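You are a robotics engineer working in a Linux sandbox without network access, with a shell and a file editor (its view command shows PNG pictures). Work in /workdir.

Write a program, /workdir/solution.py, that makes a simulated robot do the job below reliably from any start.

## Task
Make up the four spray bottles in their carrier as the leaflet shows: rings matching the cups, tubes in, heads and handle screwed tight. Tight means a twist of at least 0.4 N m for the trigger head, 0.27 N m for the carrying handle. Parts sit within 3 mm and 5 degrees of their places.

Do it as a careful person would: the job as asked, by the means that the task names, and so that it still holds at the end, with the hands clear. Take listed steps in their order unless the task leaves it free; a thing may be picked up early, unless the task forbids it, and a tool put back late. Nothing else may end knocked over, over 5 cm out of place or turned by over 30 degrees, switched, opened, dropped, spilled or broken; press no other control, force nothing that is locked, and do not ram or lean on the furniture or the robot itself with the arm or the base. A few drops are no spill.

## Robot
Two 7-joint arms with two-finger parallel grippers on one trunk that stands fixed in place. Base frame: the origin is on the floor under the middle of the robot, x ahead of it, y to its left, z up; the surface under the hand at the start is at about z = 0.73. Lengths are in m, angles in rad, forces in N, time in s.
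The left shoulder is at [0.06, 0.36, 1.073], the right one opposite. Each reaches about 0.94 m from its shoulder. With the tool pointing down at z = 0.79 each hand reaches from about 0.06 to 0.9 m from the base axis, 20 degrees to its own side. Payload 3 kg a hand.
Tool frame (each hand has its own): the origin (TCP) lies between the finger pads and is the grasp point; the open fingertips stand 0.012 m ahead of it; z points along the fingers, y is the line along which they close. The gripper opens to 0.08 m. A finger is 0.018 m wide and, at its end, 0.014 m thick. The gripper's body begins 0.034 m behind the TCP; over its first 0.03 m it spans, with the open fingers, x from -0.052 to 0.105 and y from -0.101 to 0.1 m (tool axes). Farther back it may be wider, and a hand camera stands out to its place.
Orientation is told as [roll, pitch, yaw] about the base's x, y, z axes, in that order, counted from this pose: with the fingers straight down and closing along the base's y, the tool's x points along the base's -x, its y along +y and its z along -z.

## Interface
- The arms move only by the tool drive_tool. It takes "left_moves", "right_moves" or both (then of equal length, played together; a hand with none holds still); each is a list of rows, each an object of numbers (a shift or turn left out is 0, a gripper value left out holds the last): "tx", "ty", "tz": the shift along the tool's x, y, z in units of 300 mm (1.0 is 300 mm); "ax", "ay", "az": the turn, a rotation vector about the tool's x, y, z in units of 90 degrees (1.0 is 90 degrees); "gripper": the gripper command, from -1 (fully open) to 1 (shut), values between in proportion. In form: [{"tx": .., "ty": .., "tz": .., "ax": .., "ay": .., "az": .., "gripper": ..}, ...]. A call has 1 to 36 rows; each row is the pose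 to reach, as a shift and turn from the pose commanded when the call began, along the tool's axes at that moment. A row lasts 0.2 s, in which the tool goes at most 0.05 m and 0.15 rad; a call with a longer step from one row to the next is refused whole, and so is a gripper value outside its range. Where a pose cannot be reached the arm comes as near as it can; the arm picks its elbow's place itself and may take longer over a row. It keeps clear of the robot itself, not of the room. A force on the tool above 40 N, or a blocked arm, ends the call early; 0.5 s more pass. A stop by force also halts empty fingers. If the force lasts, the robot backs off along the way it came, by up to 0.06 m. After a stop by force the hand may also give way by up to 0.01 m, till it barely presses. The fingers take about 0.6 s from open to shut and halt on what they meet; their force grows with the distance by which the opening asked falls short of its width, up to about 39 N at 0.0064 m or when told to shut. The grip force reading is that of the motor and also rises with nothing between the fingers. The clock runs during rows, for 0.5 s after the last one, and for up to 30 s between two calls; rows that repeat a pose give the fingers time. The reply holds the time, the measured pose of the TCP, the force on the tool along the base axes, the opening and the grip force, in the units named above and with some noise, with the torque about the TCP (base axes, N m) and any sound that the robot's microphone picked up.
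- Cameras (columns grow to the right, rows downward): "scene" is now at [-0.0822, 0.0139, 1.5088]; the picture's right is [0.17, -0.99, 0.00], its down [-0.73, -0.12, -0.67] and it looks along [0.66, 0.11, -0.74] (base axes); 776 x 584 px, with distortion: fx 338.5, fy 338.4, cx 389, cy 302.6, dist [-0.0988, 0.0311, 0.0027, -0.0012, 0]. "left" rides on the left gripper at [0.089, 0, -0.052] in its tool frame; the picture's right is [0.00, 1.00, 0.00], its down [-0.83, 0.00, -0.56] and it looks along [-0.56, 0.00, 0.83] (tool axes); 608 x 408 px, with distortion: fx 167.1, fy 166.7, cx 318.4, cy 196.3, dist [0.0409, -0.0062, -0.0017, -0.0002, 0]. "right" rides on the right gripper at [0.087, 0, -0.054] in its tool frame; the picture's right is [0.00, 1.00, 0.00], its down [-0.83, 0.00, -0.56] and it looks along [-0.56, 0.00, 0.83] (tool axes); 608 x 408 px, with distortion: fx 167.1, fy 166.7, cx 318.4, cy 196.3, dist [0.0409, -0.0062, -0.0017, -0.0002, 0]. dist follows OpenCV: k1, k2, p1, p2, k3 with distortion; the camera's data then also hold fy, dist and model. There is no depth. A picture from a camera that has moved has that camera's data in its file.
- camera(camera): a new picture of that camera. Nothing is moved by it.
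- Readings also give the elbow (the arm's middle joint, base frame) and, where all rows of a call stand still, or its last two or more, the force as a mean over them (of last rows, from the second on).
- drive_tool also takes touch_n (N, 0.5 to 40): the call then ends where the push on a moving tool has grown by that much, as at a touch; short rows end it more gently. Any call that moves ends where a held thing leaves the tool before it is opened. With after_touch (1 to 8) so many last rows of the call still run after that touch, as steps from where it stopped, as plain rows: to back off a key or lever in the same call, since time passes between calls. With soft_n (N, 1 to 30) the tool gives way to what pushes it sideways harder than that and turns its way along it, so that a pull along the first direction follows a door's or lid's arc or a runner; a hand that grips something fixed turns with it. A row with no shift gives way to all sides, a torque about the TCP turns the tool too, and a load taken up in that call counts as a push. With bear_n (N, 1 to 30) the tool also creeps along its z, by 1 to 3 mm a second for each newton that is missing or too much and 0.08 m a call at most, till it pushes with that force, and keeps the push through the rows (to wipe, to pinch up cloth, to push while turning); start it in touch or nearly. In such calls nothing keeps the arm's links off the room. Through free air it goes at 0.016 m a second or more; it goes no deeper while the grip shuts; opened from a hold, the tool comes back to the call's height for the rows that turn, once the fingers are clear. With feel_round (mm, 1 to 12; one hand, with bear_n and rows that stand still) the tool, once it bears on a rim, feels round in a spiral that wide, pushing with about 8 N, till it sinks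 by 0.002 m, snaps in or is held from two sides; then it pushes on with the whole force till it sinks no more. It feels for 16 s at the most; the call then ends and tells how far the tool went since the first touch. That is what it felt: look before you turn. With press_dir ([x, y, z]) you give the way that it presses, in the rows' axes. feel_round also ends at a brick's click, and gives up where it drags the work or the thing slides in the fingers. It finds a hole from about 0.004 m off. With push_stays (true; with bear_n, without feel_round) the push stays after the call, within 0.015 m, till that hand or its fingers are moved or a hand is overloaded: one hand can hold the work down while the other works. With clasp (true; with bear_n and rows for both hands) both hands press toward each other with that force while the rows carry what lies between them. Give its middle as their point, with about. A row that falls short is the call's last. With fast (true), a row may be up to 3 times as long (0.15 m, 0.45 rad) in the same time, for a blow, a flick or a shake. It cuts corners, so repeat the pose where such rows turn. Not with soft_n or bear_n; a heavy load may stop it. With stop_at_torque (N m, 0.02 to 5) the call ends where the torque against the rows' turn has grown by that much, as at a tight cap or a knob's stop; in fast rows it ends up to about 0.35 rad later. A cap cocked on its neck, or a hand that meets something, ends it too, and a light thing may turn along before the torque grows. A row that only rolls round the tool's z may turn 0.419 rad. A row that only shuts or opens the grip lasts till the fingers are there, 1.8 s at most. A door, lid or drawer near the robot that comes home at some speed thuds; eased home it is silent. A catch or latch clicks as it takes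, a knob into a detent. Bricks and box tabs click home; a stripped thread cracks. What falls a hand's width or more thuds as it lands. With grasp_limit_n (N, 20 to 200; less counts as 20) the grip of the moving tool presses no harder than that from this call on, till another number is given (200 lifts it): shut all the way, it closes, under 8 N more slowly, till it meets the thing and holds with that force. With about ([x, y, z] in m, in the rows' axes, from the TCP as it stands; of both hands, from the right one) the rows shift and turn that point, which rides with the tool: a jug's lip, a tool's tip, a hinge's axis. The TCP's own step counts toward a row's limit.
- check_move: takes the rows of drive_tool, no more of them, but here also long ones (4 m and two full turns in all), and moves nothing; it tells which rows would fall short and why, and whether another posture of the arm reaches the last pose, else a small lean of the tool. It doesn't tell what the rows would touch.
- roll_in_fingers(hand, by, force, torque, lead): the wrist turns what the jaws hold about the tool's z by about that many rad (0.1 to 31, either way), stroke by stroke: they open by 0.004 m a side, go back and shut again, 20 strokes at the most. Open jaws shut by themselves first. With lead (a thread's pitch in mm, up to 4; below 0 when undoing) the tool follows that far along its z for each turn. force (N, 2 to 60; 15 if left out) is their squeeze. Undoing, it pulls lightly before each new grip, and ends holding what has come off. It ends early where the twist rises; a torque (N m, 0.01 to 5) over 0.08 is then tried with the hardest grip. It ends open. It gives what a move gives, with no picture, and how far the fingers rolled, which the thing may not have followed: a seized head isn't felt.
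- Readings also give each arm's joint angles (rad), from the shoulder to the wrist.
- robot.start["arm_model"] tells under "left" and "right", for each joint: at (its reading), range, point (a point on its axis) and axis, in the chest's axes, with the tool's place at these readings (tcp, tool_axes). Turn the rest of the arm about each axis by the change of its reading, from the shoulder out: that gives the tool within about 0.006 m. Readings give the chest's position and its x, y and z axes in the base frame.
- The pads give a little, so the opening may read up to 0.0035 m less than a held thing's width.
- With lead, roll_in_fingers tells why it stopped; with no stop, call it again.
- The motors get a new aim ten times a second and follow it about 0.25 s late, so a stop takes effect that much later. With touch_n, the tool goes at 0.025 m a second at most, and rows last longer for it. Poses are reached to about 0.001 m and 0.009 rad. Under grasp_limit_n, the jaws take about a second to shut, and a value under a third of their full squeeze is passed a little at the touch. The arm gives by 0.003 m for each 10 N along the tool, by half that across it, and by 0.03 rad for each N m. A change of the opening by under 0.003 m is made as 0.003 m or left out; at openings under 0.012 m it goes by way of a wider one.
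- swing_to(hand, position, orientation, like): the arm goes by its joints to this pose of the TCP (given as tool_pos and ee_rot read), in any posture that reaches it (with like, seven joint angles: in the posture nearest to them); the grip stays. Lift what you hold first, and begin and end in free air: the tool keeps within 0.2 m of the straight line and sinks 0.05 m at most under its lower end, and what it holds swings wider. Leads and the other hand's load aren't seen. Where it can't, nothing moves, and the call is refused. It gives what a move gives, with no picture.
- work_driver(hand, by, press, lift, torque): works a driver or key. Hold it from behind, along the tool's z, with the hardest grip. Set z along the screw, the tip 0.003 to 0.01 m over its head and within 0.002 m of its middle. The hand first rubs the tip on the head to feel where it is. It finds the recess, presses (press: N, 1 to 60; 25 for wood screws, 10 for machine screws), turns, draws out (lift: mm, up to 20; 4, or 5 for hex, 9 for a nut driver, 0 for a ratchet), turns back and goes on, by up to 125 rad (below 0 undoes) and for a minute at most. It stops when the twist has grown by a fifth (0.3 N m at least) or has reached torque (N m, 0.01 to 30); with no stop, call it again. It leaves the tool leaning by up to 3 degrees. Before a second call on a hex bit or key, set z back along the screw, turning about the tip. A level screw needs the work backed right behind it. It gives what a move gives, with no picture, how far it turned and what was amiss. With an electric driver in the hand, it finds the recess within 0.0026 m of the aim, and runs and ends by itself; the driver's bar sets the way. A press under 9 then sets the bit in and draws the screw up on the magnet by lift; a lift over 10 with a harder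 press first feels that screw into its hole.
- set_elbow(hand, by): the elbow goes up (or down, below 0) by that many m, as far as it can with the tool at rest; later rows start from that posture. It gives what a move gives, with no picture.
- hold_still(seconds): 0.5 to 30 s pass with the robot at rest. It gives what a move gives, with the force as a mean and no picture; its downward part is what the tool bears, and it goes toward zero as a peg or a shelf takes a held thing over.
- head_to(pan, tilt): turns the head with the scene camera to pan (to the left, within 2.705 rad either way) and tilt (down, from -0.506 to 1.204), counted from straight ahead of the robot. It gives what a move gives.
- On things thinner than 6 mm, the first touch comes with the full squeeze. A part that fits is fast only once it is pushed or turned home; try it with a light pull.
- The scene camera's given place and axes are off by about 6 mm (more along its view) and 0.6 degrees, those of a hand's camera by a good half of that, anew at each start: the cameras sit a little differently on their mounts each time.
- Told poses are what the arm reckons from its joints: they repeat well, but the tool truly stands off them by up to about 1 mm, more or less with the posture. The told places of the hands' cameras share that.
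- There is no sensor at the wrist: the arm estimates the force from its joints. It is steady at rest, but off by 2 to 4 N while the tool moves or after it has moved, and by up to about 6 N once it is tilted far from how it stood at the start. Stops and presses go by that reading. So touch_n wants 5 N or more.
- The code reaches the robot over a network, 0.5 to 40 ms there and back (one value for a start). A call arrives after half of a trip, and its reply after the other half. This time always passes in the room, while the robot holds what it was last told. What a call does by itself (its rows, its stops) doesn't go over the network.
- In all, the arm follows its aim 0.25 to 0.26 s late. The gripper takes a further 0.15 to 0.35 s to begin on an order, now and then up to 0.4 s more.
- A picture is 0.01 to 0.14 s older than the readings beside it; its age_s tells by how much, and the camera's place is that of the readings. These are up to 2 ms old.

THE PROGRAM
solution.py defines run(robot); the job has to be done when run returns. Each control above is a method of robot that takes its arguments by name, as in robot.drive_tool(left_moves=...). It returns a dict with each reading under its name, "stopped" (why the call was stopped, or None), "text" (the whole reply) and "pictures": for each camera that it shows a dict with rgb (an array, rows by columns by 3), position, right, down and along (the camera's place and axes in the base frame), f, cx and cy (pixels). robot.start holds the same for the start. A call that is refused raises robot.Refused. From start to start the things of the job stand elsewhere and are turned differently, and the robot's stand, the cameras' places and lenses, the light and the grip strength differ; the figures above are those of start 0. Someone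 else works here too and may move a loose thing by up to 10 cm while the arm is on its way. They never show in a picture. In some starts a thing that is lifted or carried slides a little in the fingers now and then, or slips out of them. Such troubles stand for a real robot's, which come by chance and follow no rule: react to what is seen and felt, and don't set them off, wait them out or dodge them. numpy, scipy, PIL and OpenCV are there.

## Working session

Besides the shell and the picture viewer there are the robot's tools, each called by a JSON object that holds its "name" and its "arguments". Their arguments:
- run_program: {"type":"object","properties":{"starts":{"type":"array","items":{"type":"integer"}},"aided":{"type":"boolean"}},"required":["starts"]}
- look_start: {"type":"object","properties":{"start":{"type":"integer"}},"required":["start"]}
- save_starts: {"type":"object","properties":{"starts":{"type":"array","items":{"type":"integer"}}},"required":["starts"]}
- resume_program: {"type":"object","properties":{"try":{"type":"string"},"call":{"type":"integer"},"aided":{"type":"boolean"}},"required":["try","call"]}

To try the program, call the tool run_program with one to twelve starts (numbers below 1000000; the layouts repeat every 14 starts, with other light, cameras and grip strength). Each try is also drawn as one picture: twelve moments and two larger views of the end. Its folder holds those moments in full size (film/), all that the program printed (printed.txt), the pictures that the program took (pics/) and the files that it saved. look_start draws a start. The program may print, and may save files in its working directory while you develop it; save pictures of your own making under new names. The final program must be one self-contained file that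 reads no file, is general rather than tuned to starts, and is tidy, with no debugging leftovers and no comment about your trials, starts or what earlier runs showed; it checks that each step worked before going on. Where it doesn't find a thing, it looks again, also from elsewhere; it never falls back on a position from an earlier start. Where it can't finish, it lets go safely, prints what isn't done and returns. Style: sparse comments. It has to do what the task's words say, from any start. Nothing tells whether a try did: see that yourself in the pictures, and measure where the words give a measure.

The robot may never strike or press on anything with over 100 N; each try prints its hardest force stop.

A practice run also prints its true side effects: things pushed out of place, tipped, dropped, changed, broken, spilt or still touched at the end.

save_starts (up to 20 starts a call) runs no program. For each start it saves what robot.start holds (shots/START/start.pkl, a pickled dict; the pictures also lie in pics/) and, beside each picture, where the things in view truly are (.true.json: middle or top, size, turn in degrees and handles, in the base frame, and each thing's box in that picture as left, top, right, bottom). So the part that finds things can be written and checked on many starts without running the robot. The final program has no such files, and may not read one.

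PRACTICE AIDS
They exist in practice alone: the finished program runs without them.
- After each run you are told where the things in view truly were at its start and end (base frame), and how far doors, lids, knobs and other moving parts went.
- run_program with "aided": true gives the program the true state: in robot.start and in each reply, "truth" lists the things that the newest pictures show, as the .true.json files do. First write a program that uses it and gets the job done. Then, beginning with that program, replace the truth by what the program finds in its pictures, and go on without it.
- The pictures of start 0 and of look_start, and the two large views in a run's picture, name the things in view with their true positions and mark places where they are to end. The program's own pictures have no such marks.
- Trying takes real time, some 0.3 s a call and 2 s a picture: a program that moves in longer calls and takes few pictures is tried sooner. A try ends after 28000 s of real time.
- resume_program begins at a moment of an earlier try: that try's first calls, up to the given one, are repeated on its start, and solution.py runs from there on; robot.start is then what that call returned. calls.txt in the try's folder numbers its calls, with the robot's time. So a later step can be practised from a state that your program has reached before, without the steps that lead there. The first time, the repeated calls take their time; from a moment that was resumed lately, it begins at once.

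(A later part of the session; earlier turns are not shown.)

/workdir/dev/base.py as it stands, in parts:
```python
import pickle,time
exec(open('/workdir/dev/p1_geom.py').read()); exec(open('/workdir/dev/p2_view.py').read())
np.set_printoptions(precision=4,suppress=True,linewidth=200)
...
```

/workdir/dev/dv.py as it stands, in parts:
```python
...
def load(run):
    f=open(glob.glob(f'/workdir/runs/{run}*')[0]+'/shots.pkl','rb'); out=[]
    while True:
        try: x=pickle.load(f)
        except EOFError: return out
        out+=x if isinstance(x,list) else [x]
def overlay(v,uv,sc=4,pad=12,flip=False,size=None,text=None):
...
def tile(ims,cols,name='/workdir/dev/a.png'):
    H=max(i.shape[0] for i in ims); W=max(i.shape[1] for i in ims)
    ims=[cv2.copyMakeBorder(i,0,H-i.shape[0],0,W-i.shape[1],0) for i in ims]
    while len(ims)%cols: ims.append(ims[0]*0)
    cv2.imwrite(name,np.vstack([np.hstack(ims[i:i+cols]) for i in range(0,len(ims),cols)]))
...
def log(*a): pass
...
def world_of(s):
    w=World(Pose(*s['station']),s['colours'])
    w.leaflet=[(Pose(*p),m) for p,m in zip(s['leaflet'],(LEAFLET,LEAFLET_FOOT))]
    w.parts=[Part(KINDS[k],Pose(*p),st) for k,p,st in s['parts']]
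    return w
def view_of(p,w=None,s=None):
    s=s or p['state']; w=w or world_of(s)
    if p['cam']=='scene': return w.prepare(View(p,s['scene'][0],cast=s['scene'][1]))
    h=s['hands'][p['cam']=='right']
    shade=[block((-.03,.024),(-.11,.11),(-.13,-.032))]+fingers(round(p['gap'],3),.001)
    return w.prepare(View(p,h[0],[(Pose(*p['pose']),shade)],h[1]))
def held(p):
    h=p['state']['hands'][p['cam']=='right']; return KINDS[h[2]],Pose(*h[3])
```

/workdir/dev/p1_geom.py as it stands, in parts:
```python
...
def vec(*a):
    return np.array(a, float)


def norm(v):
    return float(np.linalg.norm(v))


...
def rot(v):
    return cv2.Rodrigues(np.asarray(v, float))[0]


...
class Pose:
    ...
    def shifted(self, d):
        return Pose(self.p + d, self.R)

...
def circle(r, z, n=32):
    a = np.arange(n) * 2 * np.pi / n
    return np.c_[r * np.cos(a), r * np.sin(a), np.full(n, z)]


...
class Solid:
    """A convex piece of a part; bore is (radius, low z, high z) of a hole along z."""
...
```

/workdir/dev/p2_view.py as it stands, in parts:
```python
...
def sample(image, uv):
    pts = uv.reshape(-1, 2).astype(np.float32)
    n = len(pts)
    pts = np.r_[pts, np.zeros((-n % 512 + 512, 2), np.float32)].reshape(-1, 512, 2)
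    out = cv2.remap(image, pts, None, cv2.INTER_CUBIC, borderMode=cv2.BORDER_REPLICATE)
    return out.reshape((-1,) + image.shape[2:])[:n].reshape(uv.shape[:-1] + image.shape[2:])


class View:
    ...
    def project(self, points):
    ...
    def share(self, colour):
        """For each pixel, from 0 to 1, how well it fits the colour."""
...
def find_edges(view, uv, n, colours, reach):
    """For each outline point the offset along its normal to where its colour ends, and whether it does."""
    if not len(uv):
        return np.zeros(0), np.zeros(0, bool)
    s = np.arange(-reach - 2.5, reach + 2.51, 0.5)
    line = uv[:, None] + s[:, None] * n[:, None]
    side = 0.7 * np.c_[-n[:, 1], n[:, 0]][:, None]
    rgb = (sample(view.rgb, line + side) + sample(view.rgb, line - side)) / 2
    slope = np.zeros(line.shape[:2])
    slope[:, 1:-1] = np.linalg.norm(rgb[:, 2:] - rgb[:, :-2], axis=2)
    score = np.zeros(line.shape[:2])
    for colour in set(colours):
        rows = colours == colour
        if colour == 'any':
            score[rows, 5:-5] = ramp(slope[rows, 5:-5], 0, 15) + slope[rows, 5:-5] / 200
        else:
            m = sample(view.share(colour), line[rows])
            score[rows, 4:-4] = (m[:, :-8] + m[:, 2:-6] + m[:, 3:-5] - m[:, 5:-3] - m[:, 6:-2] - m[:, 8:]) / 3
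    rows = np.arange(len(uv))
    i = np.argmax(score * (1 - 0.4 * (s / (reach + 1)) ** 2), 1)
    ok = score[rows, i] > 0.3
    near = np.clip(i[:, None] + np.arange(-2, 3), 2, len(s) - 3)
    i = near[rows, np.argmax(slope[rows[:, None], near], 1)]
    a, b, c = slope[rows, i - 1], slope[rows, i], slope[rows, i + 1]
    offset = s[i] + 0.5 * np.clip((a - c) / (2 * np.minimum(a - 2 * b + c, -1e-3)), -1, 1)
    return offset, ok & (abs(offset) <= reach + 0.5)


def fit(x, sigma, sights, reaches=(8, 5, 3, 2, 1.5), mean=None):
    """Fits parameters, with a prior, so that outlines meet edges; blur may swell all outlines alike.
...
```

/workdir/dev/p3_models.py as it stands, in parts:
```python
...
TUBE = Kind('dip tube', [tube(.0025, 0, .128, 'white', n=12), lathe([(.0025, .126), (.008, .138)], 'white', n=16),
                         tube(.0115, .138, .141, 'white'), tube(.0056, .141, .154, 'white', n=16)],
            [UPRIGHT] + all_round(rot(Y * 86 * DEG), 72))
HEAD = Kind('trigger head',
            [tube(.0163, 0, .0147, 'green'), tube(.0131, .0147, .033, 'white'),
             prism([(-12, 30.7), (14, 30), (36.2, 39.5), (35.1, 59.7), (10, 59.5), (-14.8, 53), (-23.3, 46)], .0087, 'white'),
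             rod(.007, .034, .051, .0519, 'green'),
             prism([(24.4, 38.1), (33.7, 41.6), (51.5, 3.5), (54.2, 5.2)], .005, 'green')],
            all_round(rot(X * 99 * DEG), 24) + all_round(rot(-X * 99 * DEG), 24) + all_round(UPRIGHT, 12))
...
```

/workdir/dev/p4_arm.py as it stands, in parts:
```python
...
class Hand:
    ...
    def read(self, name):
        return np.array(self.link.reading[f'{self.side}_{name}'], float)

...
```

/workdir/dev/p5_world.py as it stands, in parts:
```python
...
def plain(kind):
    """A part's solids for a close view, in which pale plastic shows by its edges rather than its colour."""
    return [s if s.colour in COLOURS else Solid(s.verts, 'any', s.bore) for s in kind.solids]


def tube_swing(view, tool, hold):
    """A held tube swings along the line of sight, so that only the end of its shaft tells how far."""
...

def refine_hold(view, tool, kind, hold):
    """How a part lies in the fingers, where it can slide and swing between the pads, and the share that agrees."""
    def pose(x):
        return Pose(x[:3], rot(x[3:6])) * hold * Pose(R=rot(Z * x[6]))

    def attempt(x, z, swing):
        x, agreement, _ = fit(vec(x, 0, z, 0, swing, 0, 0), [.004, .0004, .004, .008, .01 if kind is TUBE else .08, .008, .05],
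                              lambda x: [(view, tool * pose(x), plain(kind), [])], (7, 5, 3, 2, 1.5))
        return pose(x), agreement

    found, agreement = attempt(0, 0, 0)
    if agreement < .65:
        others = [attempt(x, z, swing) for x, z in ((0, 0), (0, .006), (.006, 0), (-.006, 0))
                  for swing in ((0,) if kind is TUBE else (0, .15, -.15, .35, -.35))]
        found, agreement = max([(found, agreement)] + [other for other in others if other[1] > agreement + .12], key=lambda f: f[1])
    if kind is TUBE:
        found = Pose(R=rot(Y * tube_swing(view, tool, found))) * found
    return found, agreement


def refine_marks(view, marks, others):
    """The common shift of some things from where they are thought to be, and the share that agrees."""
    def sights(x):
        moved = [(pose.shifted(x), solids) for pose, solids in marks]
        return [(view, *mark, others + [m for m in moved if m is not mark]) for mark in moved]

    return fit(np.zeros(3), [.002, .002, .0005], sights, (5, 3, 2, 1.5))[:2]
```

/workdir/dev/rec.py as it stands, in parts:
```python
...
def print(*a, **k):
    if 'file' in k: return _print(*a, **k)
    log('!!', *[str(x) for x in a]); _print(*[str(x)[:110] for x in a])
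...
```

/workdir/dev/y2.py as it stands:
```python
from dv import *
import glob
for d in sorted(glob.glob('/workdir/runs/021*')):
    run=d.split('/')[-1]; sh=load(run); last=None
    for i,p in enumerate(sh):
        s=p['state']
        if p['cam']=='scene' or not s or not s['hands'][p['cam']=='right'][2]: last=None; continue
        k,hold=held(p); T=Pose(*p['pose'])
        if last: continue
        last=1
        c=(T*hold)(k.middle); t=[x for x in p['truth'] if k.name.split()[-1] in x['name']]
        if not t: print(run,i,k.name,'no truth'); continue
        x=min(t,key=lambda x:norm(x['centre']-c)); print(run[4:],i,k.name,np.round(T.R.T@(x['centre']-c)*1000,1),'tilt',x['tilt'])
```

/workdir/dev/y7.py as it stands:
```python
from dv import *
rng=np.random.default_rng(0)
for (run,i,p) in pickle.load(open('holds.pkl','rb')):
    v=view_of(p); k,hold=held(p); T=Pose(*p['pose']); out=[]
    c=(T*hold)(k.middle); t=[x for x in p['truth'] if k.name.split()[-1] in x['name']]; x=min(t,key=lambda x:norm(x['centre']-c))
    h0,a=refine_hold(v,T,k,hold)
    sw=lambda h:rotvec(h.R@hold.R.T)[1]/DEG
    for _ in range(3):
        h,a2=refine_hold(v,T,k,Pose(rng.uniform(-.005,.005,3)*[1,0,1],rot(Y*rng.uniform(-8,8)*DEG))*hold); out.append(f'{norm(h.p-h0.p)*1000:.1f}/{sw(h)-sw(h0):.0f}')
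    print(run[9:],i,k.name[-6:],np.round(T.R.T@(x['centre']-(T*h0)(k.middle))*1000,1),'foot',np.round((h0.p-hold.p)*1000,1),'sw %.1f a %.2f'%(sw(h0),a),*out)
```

View /workdir/dev/a.png

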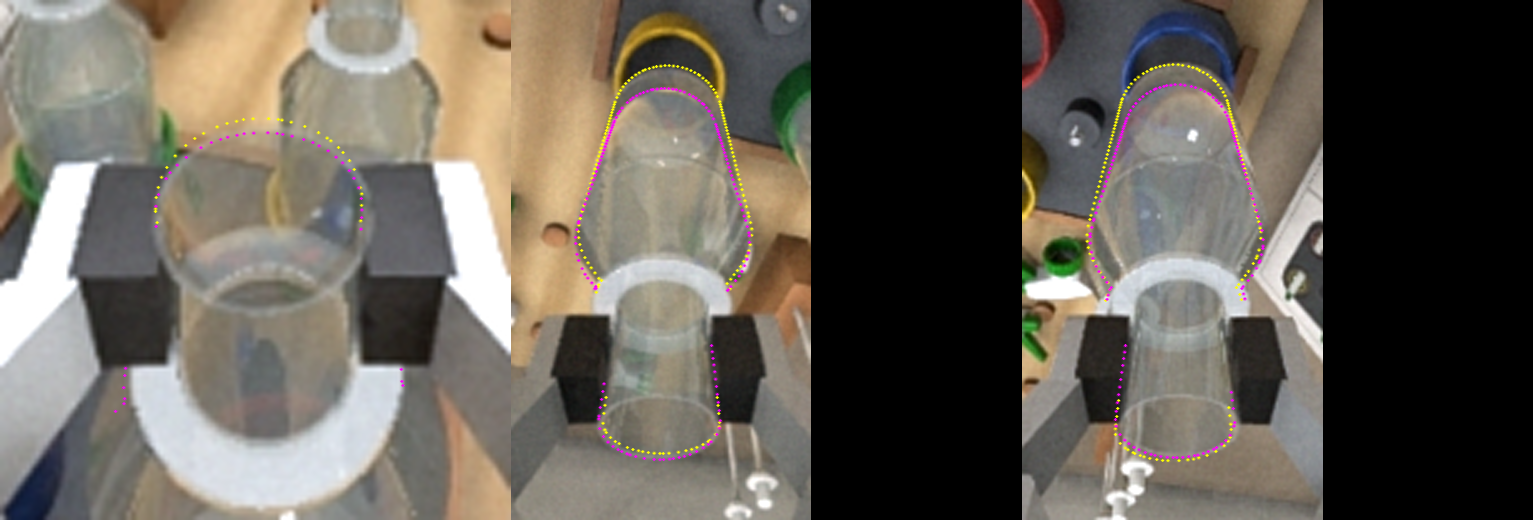

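```bash
cd /workdir; grep -B3 "SLIP" runs/02[01]*/log.txt | cut -c1-200 | sed 's/  */ /g; s/runs\///; s/log.txt//'; cd dev; python y2.py | awk '{print}' | python -c "
import sys,re
for l in sys.stdin:
    v=[float(x) for x in re.findall(r'-?\d+\.\d*',l.split('[')[1].split(']')[0])] if '[' in l else [0]
    if max(map(abs,v))>2.4: print(l.strip())"
```

```text
021_start10/-[87 p19 t129] room 0.0095 [ 0.051 0.862 0.084 1.115 -0.283 1.33 -0.864] [ 0.0834 0.8897 -0.0001 1.2149 -0.2368 1.1899 -0.8808]
021_start10/-[89 p19 t132] at grip bottle [-0.0003 -0.0004 -0.0002] None
021_start10/-[90 p19 t133] gap 0.0234 0.0235
021_start10/:[91 p19 t135] SLIP bottle [0.7871 0.3366 0.9021] 0.0 stopped in row 4 (left hand): the held thing left the tool; the commanded pose is now the measured one
--
021_start9/-[50 p15 t76] room 0.018 [ 0.609 0.356 0.363 1.969 -0.157 0.846 -0.586] [ 0.9519 0.4384 0.0001 1.9942 0.0034 0.7068 -0.6968]
021_start9/-[52 p15 t79] at grip bottle [ 0.0002 -0.0003 0.0001] None
021_start9/-[53 p15 t80] gap 0.0231 0.0235
021_start9/:[56 p15 t84] SLIP bottle [0.4779 0.0557 0.9305] 0.0 stopped in row 4 (right hand): the held thing left the tool; the commanded pose is now the measured one
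--
021_start9/-[184 p33 t280] room 0.0018 [ 0.339 0.323 0.384 2.407 -0.435 0.709 -0.202] [ 0.7094 0.4331 -0.0002 2.4272 -0.3159 0.5231 -0.2854]
021_start9/-[186 p33 t284] at grip green ring [0.0003 0.0003 0.0006] None
021_start9/-[187 p33 t286] gap 0.0409 0.0405
021_start9/:[190 p33 t289] SLIP green ring [ 0.4519 -0.0979 0.8998] 0.0011 stopped in row 7 (right hand): the held thing left the tool; the commanded pose is now the measured one
start10 27 bottle [-2.3 -0.7  3.2] tilt 1
start10 29 bottle [0.3 0.2 3.5] tilt 2
start10 33 blue ring [-1.1 -0.   3.6] tilt 0
start10 58 trigger head [-0.4 -0.7  3.5] tilt 3
start10 67 trigger head [-1.  -0.   3.2] tilt 4
start10 85 trigger head [-0.1 -0.6  2.5] tilt 3
```

```bash
cd /workdir/dev; cat > y9.py <<'E'
from dv import *
sh=load('021_start11')
last=None
for i,p in enumerate(sh):
    for x in p['truth']:
        if 'carrier' in x['name']:
            k=(np.round(x['centre'],3).tolist(),x.get('turn'),x.get('tilt'))
            if k!=last: print(i,p['tag'],k); last=k
print(sorted({x['name'] for p in sh for x in p['truth']}))
ims=[cv2.resize(sh[i]['rgb'][::-1,::-1,::-1][:,100:520],None,fx=1.6,fy=1.6,interpolation=cv2.INTER_CUBIC) for i in (3,1)]
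tile(ims,2)
E
python y9.py
```

```text
['blue neck ring', 'carrying handle', 'clear bottle', 'dip tube', 'green neck ring', 'red neck ring', 'trigger head', 'yellow neck ring']
```

View /workdir/dev/a.png

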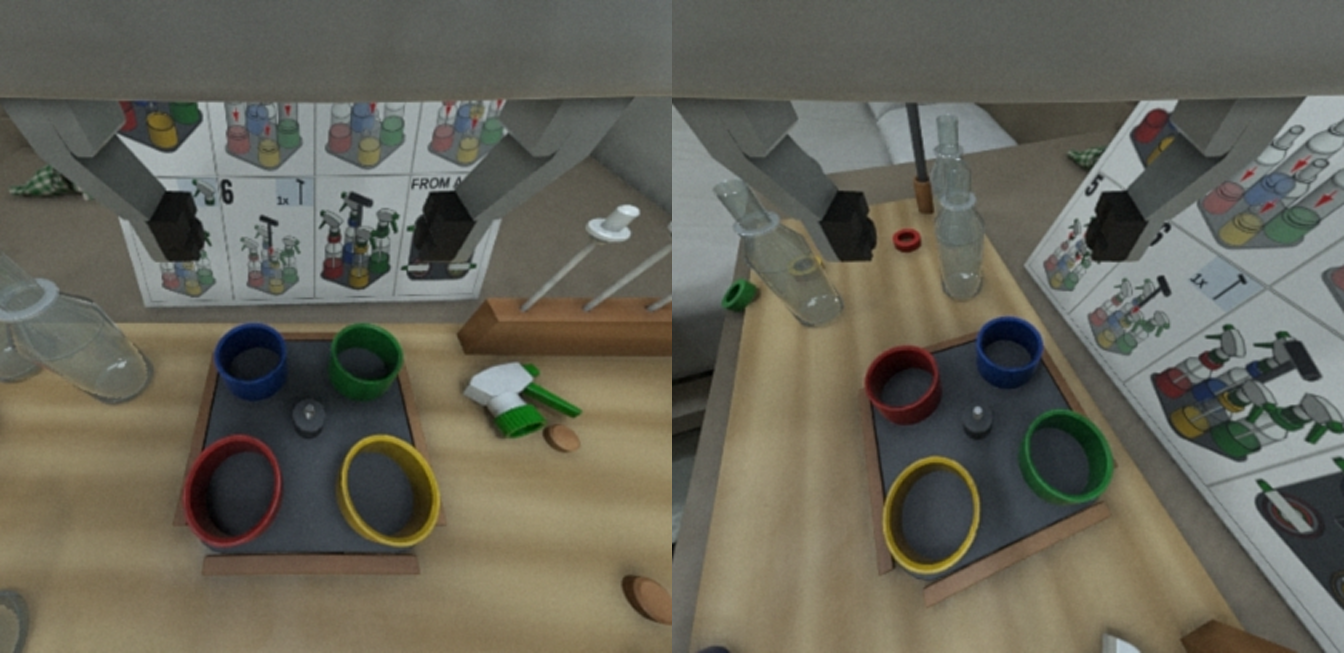

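```bash
cd /workdir/dev; python - <<'E'
import re
s=open('p2_view.py').read()
s=s.replace("        if colour == 'any':\n            score[rows, 5:-5]","        if colour.startswith('any'):\n            score[rows, 5:-5]")
open('p2_view.py','w').write(s)
s=open('p5_world.py').read()
s=s.replace("Solid(s.verts, 'any', s.bore) for s in kind.solids]","Solid(s.verts, 'any ' + s.colour, s.bore) for s in kind.solids]")
a=s.index("def refine_hold"); b=s.index("def refine_marks")
s=s[:a]+'''def refine_hold(view, tool, kind, hold):
    """How a part lies in the fingers, where it can slide and swing between the pads, and the share that agrees."""
    sigma = vec(.003, .0004, .003, .008, .01 if kind is TUBE else .08, .008, .05)

    def pose(x):
        return Pose(x[:3], rot(x[3:6])) * hold * Pose(R=rot(Z * x[6]))

    def attempt(x, z, swing, reaches):
        x, agreement, _ = fit(vec(x, 0, z, 0, swing, 0, 0), sigma, lambda x: [(view, tool * pose(x), plain(kind), [])], reaches, np.zeros(7))
        return agreement - .025 * norm(x / sigma), pose(x), agreement

    swings = (0,) if kind is TUBE else (0, .07, -.07)
    tries = [attempt(0, 0, 0, (7, 5, 3, 2, 1.5))] + [attempt(0, z, swing, (3, 2, 1.5)) for z in (0, .003) for swing in swings]
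    if max(found[2] for found in tries) < .65:
        tries += [attempt(x, z, 3 * swing, (7, 5, 3, 2, 1.5)) for x, z in ((0, 0), (0, .007), (.006, 0), (-.006, 0)) for swing in swings]
    _, found, agreement = max(tries, key=lambda found: found[0])
    if kind is TUBE:
        found = Pose(R=rot(Y * tube_swing(view, tool, found))) * found
    return found, agreement


'''+s[b:]
open('p5_world.py','w').write(s)
E
time python y7.py 2>&1 | cut -c1-130 | sed 's/  */ /g'
```

```text
10 15 bottle [-1. -0.4 1.3] foot [-0.1 -0.1 0.3] sw 0.2 a 0.86 11.1/-6 0.2/-1 8.1/-4
10 17 bottle [-0.8 -0. 0.6] foot [0.5 0.4 0.2] sw 0.9 a 0.85 1.0/-1 0.2/-0 0.3/0
10 27 bottle [-1.6 -0.6 1.3] foot [-0.7 -0.2 1.9] sw -0.1 a 0.87 13.7/6 0.1/-0 0.3/0
10 29 bottle [ 1.2 -0.4 4.7] foot [-0.9 1.1 -0.9] sw 0.2 a 0.90 8.7/-4 4.8/-2 3.3/2
10 33 e ring [-1. -0.2 1.5] foot [-0.1 0.1 2.1] sw -0.4 a 0.85 1.3/-1 0.4/-0 0.1/-0
10 35 n ring [ 1.8 0. -0.4] foot [-1.5 0.1 0.7] sw -1.0 a 0.81 0.6/0 0.5/0 0.2/-0
10 37 d ring [-0.9 -0.4 0.9] foot [ 0.3 0.1 -0.4] sw 0.3 a 0.77 0.1/-0 0.5/-0 0.4/0
10 39 w ring [-0.8 0.4 0.9] foot [ 2.8 -0.1 -0.5] sw -0.4 a 0.80 0.4/0 0.8/-0 1.6/-1
10 41 p tube [ 0.5 -0.1 3.9] foot [ 0.4 1.5 -3.7] sw 0.3 a 0.80 5.0/1 3.5/1 0.9/0
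10 47 p tube [ 1.2 -1.2 -1.3] foot [-0.2 0.4 1.4] sw 0.6 a 0.74 2.8/0 0.5/-0 2.0/-3
10 49 p tube [ 1. 0.3 -0.4] foot [-0.3 -2.4 0.9] sw 0.3 a 0.95 0.9/0 1.7/0 0.8/0
10 56 p tube [ 2.2 -0.5 -1.2] foot [-2.3 -2. 2.1] sw -0.2 a 0.81 1.8/-1 2.7/-2 1.0/-0
10 58 r head [ 1.4 -0.9 1.1] foot [ 0.2 0.2 -0.6] sw 2.5 a 0.83 0.3/0 0.1/-0 0.4/0
10 67 r head [0.9 0.1 1.4] foot [-0.4 0. -0.8] sw 5.1 a 0.66 1.3/-2 1.3/1 0.6/-0
10 76 r head [ 0.7 -0.4 0.6] foot [ 0.4 0.2 -2.3] sw 3.4 a 0.90 0.4/0 0.5/0 2.9/-3
10 85 r head [ 0.9 -0.6 0.6] foot [ 0.7 -0. -0.7] sw 2.7 a 0.90 0.2/1 0.3/0 0.1/1
11 15 bottle [ 1.2 -0.9 0.5] foot [-1.3 0.4 -0.5] sw -0.1 a 0.84 4.2/-2 0.4/0 0.2/0
11 17 bottle [-0.1 -0.4 0.5] foot [-0.5 0.3 0.9] sw -0.1 a 0.84 1.3/-0 0.2/-0 5.1/2
11 19 bottle [0.2 0. 0.9] foot [-0.8 -0.4 -0.5] sw 0.2 a 0.82 10.5/-5 1.2/-1 1.1/-1
11 21 bottle [ 0.6 -0. 3.2] foot [ 0.6 0.8 -4.1] sw -1.1 a 0.97 0.3/0 2.2/1 1.7/1
11 23 e ring [ 1.2 -0.6 -0.5] foot [-1.1 -0.2 0.4] sw -0.3 a 0.81 1.1/-1 0.8/1 0.8/-1
11 25 n ring [ 0.4 -0.3 0.9] foot [-0.7 0.2 0.5] sw -0.6 a 0.80 0.4/0 0.4/0 0.1/-0
11 27 d ring [ 0.8 -0.6 0.3] foot [-2.6 -0.4 -0.2] sw -0.5 a 0.83 0.4/-0 0.7/0 0.9/-0
11 29 w ring [ 1.4 -0.7 0.2] foot [-0.5 -0. 0.7] sw 2.5 a 0.89 0.1/0 0.7/-0 0.9/0
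11 31 p tube [ 0.3 -0.1 1.7] foot [-0. -0.4 -0.3] sw 0.2 a 0.80 1.7/1 1.2/0 4.7/2
11 34 p tube [ 2.2 -0.2 -0.2] foot [-1.4 -0.7 0.4] sw 0.4 a 0.85 5.1/-1 1.2/-0 5.4/-1
11 45 p tube [ 1.4 -0.3 -0.7] foot [-0.1 -1.8 1.1] sw 0.5 a 0.88 1.1/-1 1.4/-1 1.9/-1
11 48 p tube [ 0.6 -0.1 -0.3] foot [ 0.3 -1.7 -0.1] sw 0.5 a 0.96 1.5/-1 1.6/0 1.0/-0
11 60 p tube [ 0.3 0. -0.7] foot [ 0.5 -2.5 -0.2] sw 0.5 a 0.94 1.1/-1 2.3/1 0.7/-0
4 15 bottle [-0.1 -1.2 0.2] foot [-1.4 0.2 0.3] sw -0.0 a 0.84 12.2/-5 0.2/-0 0.2/-0
4 17 bottle [ 0.7 -0.5 0.3] foot [-0.4 -0.8 0.1] sw 0.2 a 0.89 0.2/-0 11.7/-4 0.2/-1
4 19 bottle [ 0.1 -1. -0. ] foot [ 1. -1. -0.6] sw 0.4 a 0.88 1.4/0 1.4/0 11.5/-4
4 21 bottle [-0.7 0.2 0.6] foot [-0.2 0.6 1.7] sw -0.3 a 0.81 0.6/-0 0.4/1 0.2/0
4 23 e ring [ 1.5 0.1 -0.2] foot [-0.8 0. 0.6] sw -0.7 a 0.81 0.2/0 0.3/-0 0.1/0
4 25 n ring [0.5 0. 0.2] foot [-2.4 0. 0.9] sw -0.7 a 0.84 1.0/-0 0.4/0 0.4/0
4 27 d ring [ 0.6 -0.9 0.6] foot [-1. 0.2 -0.7] sw 1.0 a 0.81 0.6/-1 0.1/0 0.3/-0
4 29 w ring [ 0.6 -0.5 0.5] foot [-0.1 0.3 -1.2] sw 0.4 a 0.84 0.0/-0 0.3/0 0.3/-0
4 31 p tube [ 0.9 0.2 -0.9] foot [0.4 1.9 1.6] sw 0.5 a 0.95 0.1/-0 1.5/1 0.4/-0
4 39 p tube [ 1.7 -0.2 -1.3] foot [ 0.1 -0.4 2. ] sw 0.7 a 0.72 5.2/-1 2.0/-1 9.2/0
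4 41 p tube [ 0.5 -0.1 -0.9] foot [-0. -1.9 1.8] sw 0.4 a 0.96 4.2/-1 6.9/0 1.2/-0
4 53 p tube [ 1.7 -0.1 -0.5] foot [ 0.1 -1.1 0.2] sw 0.5 a 0.97 0.6/0 0.2/-0 0.1/-0
8 15 bottle [-0.1 0.1 0.8] foot [-1.1 -0. 0.5] sw -0.4 a 0.84 0.0/0 1.0/-0 11.1/-3
8 17 bottle [0.5 0.4 0.5] foot [0.5 0.5 0.5] sw 0.4 a 0.89 5.6/2 0.1/-0 0.1/-0
9 23 bottle [1.1 0. 0.3] foot [ 0.9 0.8 -1.2] sw 0.5 a 0.76 0.1/0 11.6/-5 11.8/-5
9 25 bottle [-0.2 -1. 0.2] foot [0.6 2.5 0.6] sw 0.3 a 0.83 1.1/0 0.4/-0 0.1/-0
9 27 bottle [ 0.5 -1. -1.4] foot [0.3 1.1 0.4] sw 0.6 a 0.84 0.3/-0 1.1/-0 0.1/-0
9 29 bottle [-0.2 -0.9 -0.2] foot [-0.6 1.3 0.2] sw -0.6 a 0.81 1.1/1 0.8/-0 0.4/1
9 31 e ring [ 0.8 -0.7 -0.1] foot [-1.2 1.1 0. ] sw -0.2 a 0.81 0.5/-1 0.7/0 0.1/-0
9 41 n ring [ 2.3 -0.3 -0.1] foot [-1.1 0.2 -0.1] sw -0.4 a 0.77 0.5/0 0.6/0 0.2/-0
9 43 d ring [ 1.4 -0.8 -0.4] foot [-1.7 0.9 0.3] sw -1.3 a 0.88 2.0/-1 0.3/0 0.7/-0
9 46 w ring [ 0.9 -0.7 1.3] foot [1.7 0. 0. ] sw 2.0 a 0.77 1.3/-1 0.6/0 0.6/-0
9 48 p tube [ 1.2 0.5 -0.6] foot [ 0.6 -0.6 0.3] sw 0.4 a 0.58 2.4/1 1.0/-0 5.5/0
9 65 p tube [ 1.1 0.2 -1.1] foot [ 0.8 -0.2 2.8] sw 0.9 a 0.68 0.1/-0 5.0/-1 6.6/2
9 71 p tube [ 1.9 -0.7 -0.5] foot [-0.3 0.1 1. ] sw 0.5 a 0.68 4.1/-0 1.2/0 3.0/-3
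9 75 p tube [ 0.8 0.4 -0.8] foot [-0.3 -2.5 0.1] sw 0.2 a 0.97 0.6/0 2.4/-1 0.9/0
real	0m20.163s
user	0m20.010s
sys	0m0.174s
```

```bash
cd /workdir/dev; cat > y10.py <<'E'
from dv import *
ims=[]
for run in ('021_start4','021_start10','021_start9'):
    sh=load(run); n={}
    for i,p in enumerate(sh):
        s=p['state']
        if p['cam']=='scene' or not s or not s['hands'][p['cam']=='right'][2]: continue
        k,_=held(p)
        if k not in (TUBE,HEAD) or n.get(k,0)>=2 or p['tag'] in n: continue
        n[k]=n.get(k,0)+1; n[p['tag']]=1
        w=world_of(s); v=view_of(p,w); j=int(p['tag'].split('(')[1][0]); b=w.parts[s['stacks'][j]['bottle']]
        P=b.pose.shifted(Z*.012); pts=P(circle(.0085,.141,16)); uv=v.project(pts)
        c=sample(v.rgb,uv); print(run,i,k.name,np.percentile(c[:,1],[20,50,80]).round(),np.median(c,0).round(),sample(v.share('white'),uv).mean().round(2))
        ims.append(overlay(v,[uv[::4]],size=300,pad=22))
tile(ims,5)
E
python y10.py
```

```text
021_start4 31 dip tube [73. 77. 85.] [ 73.  77. 100.] 0.16
021_start4 39 dip tube [ 85.  97. 113.] [75. 97. 79.] 0.19
021_start10 41 dip tube [76. 83. 92.] [81. 83. 99.] 0.23
021_start10 47 dip tube [ 91.  95. 104.] [77. 95. 75.] 0.21
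021_start10 58 trigger head [100. 166. 195.] [166. 166. 165.] 0.86
021_start9 48 dip tube [78. 86. 89.] [87. 86. 97.] 0.25
021_start9 71 dip tube [83. 93. 97.] [75. 93. 71.] 0.2
```

View /workdir/dev/a.png

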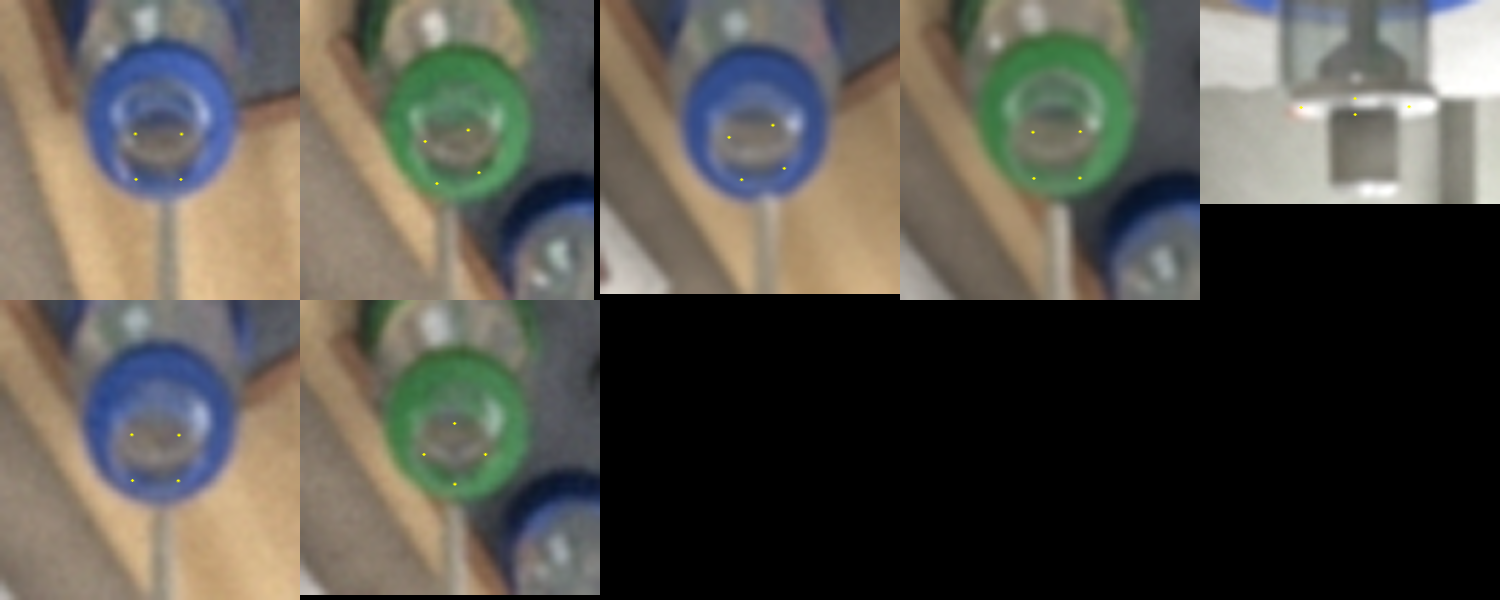

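```bash
cd /workdir/dev; cat > y11.py <<'E'
from dv import *
for run in ('020_start1','021_start9','021_start10','021_start11','021_start7','021_start8'):
    sh=load(run); seen={}
    for i,p in enumerate(sh):
        if p['cam']!='scene' or i==0: continue
        for x in p['truth']:
            c=np.array(x['centre']); t=x['tilt']; n=x['name']
            odd=('bottle' in n and (5<t<85 or t>95 or (t>5 and c[2]>.775))) or ('tube' in n and t>8) or ('ring' in n and t>35)
            k=(n,tuple(c.round(2)),t)
            if odd and k not in seen: seen[k]=i; print(run,i,n,c,t)
    print(run,[i for i,p in enumerate(sh) if p['cam']=='scene'], 'state' in sh[0])
E
python y11.py
```

```text
Traceback (most recent call last):
  File "/workdir/dev/y11.py", line 6, in <module>
    for x in p['truth']:
             ~^^^^^^^^^
TypeError: 'NoneType' object is not iterable
```

```bash
cd /workdir/dev; sed -i "s/for x in p\['truth'\]:/for x in p['truth'] or []:/" y11.py; python y11.py
```

```text
020_start1 [0, 13, 21, 33, 41, 50, 57, 64, 71, 78] True
021_start9 63 dip tube [ 0.737 -0.23   0.737] 86
021_start9 87 dip tube [ 0.615 -0.279  0.748] 86
021_start9 87 dip tube [ 0.797 -0.403  0.737] 86
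021_start9 [0, 13, 21, 39, 63, 87, 94] True
021_start10 65 dip tube [ 0.524 -0.089  0.752] 89
021_start10 105 dip tube [ 0.525 -0.09   0.752] 90
021_start10 [0, 13, 25, 65, 74, 83, 94, 105, 113, 121, 129] True
021_start11 58 dip tube [ 0.768 -0.367  0.783] 131
021_start11 69 clear bottle [ 0.526 -0.072  0.814] 105
021_start11 69 dip tube [0.425 0.164 0.007] 86
021_start11 69 dip tube [0.613 0.048 0.757] 95
021_start11 [0, 13, 43, 58, 69, 76, 83, 90] True
021_start7 [0] True
021_start8 [0, 13, 24, 31, 38, 45, 52] True
```

```bash
cd /workdir/dev; cat > y12.py <<'E'
from dv import *
sh=load('020_start1')
print([(i,p['cam'][0]) for i,p in enumerate(sh[:42])])
ims=[cv2.resize(sh[i]['rgb'][::-1,::-1,::-1][60:408,60:560],None,fx=1.05,fy=1.05,interpolation=cv2.INTER_CUBIC) for i in (27,28,30,34,37,38)]
tile(ims,3)
E
python y12.py; grep -n "found bottle" ../runs/020_start1/log.txt | cut -c1-150 | sed 's/  */ /g' | sed -n 5,16p
```

```text
[(0, 's'), (1, 'l'), (2, 'l'), (3, 'l'), (4, 'r'), (5, 'r'), (6, 'r'), (7, 'l'), (8, 'l'), (9, 'l'), (10, 'r'), (11, 'r'), (12, 'r'), (13, 's'), (14, 'l'), (15, 'l'), (16, 'l'), (17, 'l'), (18, 'r'), (19, 'r'), (20, 'r'), (21, 's'), (22, 'l'), (23, 'l'), (24, 'l'), (25, 'l'), (26, 'l'), (27, 'l'), (28, 'l'), (29, 'l'), (30, 'r'), (31, 'r'), (32, 'r'), (33, 's'), (34, 'l'), (35, 'l'), (36, 'l'), (37, 'l'), (38, 'r'), (39, 'r'), (40, 'r'), (41, 's')]grep: ../runs/020_start1/log.txt: No such file or directory
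```

View /workdir/dev/a.png

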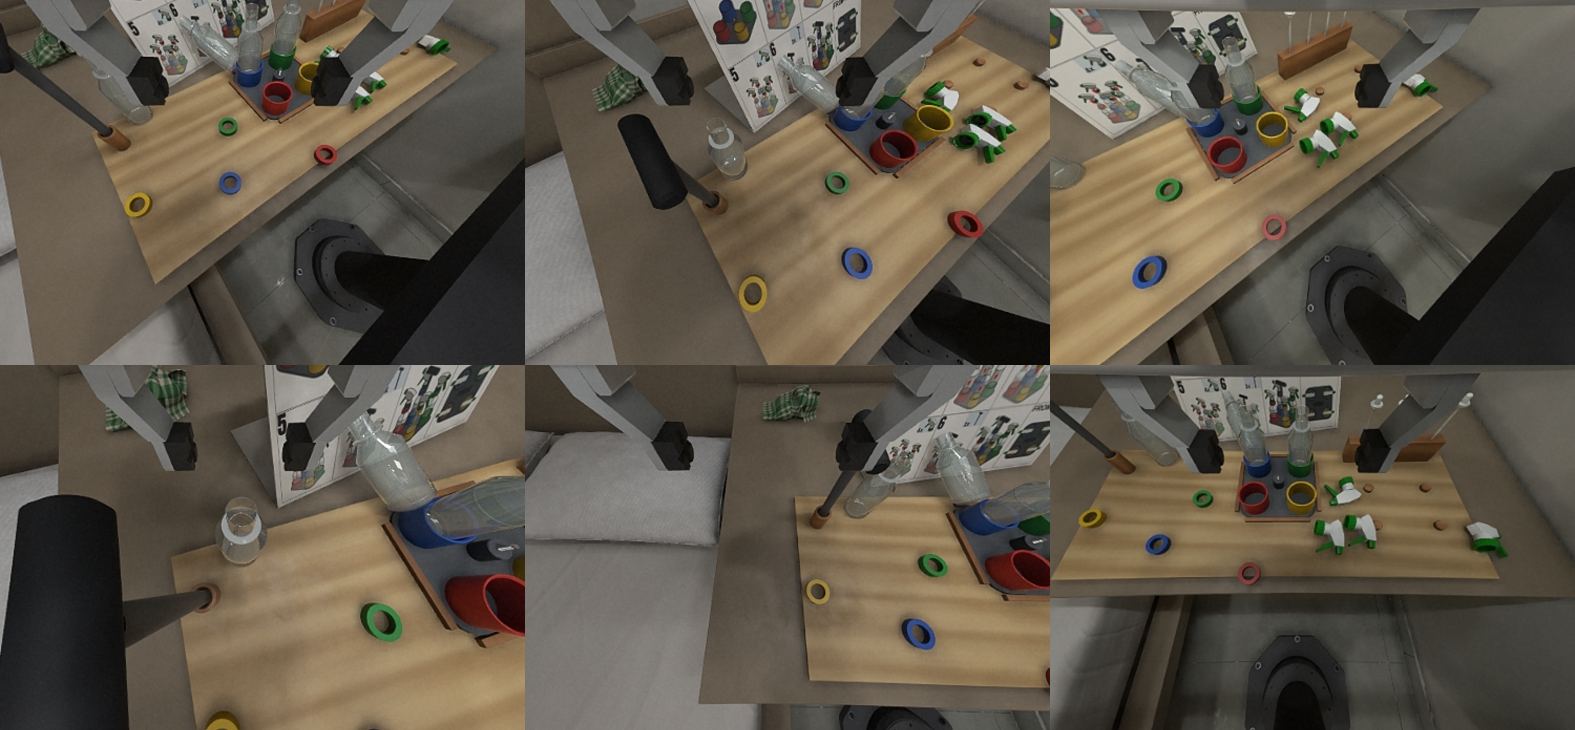

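```bash
cd /workdir/dev; cat > y13.py <<'E'
from dv import *
sh=load('020_start1')
ims=[]
for a,b in ((7,35),(8,36),(9,37),(10,38),(12,40),(13,41)):
    A,B=sh[a],sh[b]
    print(np.array(A['position'])-B['position'], np.array(A['along'])-B['along'])
    la,lb=(np.log(cv2.GaussianBlur(x['rgb'].astype(np.float32),(0,0),.8)+12) for x in (A,B))
    d=lb-la; print(np.median(d.reshape(-1,3),0),np.percentile(abs(d),[50,80,90])); d-=np.median(d.reshape(-1,3),0)
    im=np.clip(128+d*400,0,255).astype(np.uint8)
    im=im[::-1,::-1,::-1][60:408,60:560] if a!=13 else im[100:448,140:640,::-1]
    ims.append(cv2.resize(im,None,fx=1.05,fy=1.05,interpolation=cv2.INTER_CUBIC))
tile(ims,3)
E
python y13.py
```

```text
[0.0001 0.0002 0.    ] [-0.0045 -0.0047 -0.0021]
[-0.0176 -0.0179 -0.0185] [0.0233 0.0497 0.0997]
[-0.0008  0.      0.0004] [ 0.0022 -0.0041  0.001 ]
[-0.0254 -0.0254 -0.0253] [0.029  0.0495 0.1074]
[0.0013 0.0006 0.0024] [-0.0061  0.0041 -0.0027]
[-0.0596 -0.0596 -0.0599] [0.0628 0.0851 0.1459]
[-0.0016 -0.0002 -0.0018] [ 0.0023 -0.0003  0.001 ]
[-0.0226 -0.0228 -0.0232] [0.0272 0.0513 0.085 ]
[ 0.0004 -0.0006 -0.0002] [-0.0009  0.0016 -0.0003]
[-0.0089 -0.0089 -0.009 ] [0.0147 0.0342 0.0641]
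[0.0002 0.     0.    ] [-0.0001  0.     -0.0001]
[-0.0008 -0.0008 -0.001 ] [0.007  0.0225 0.0556]
```

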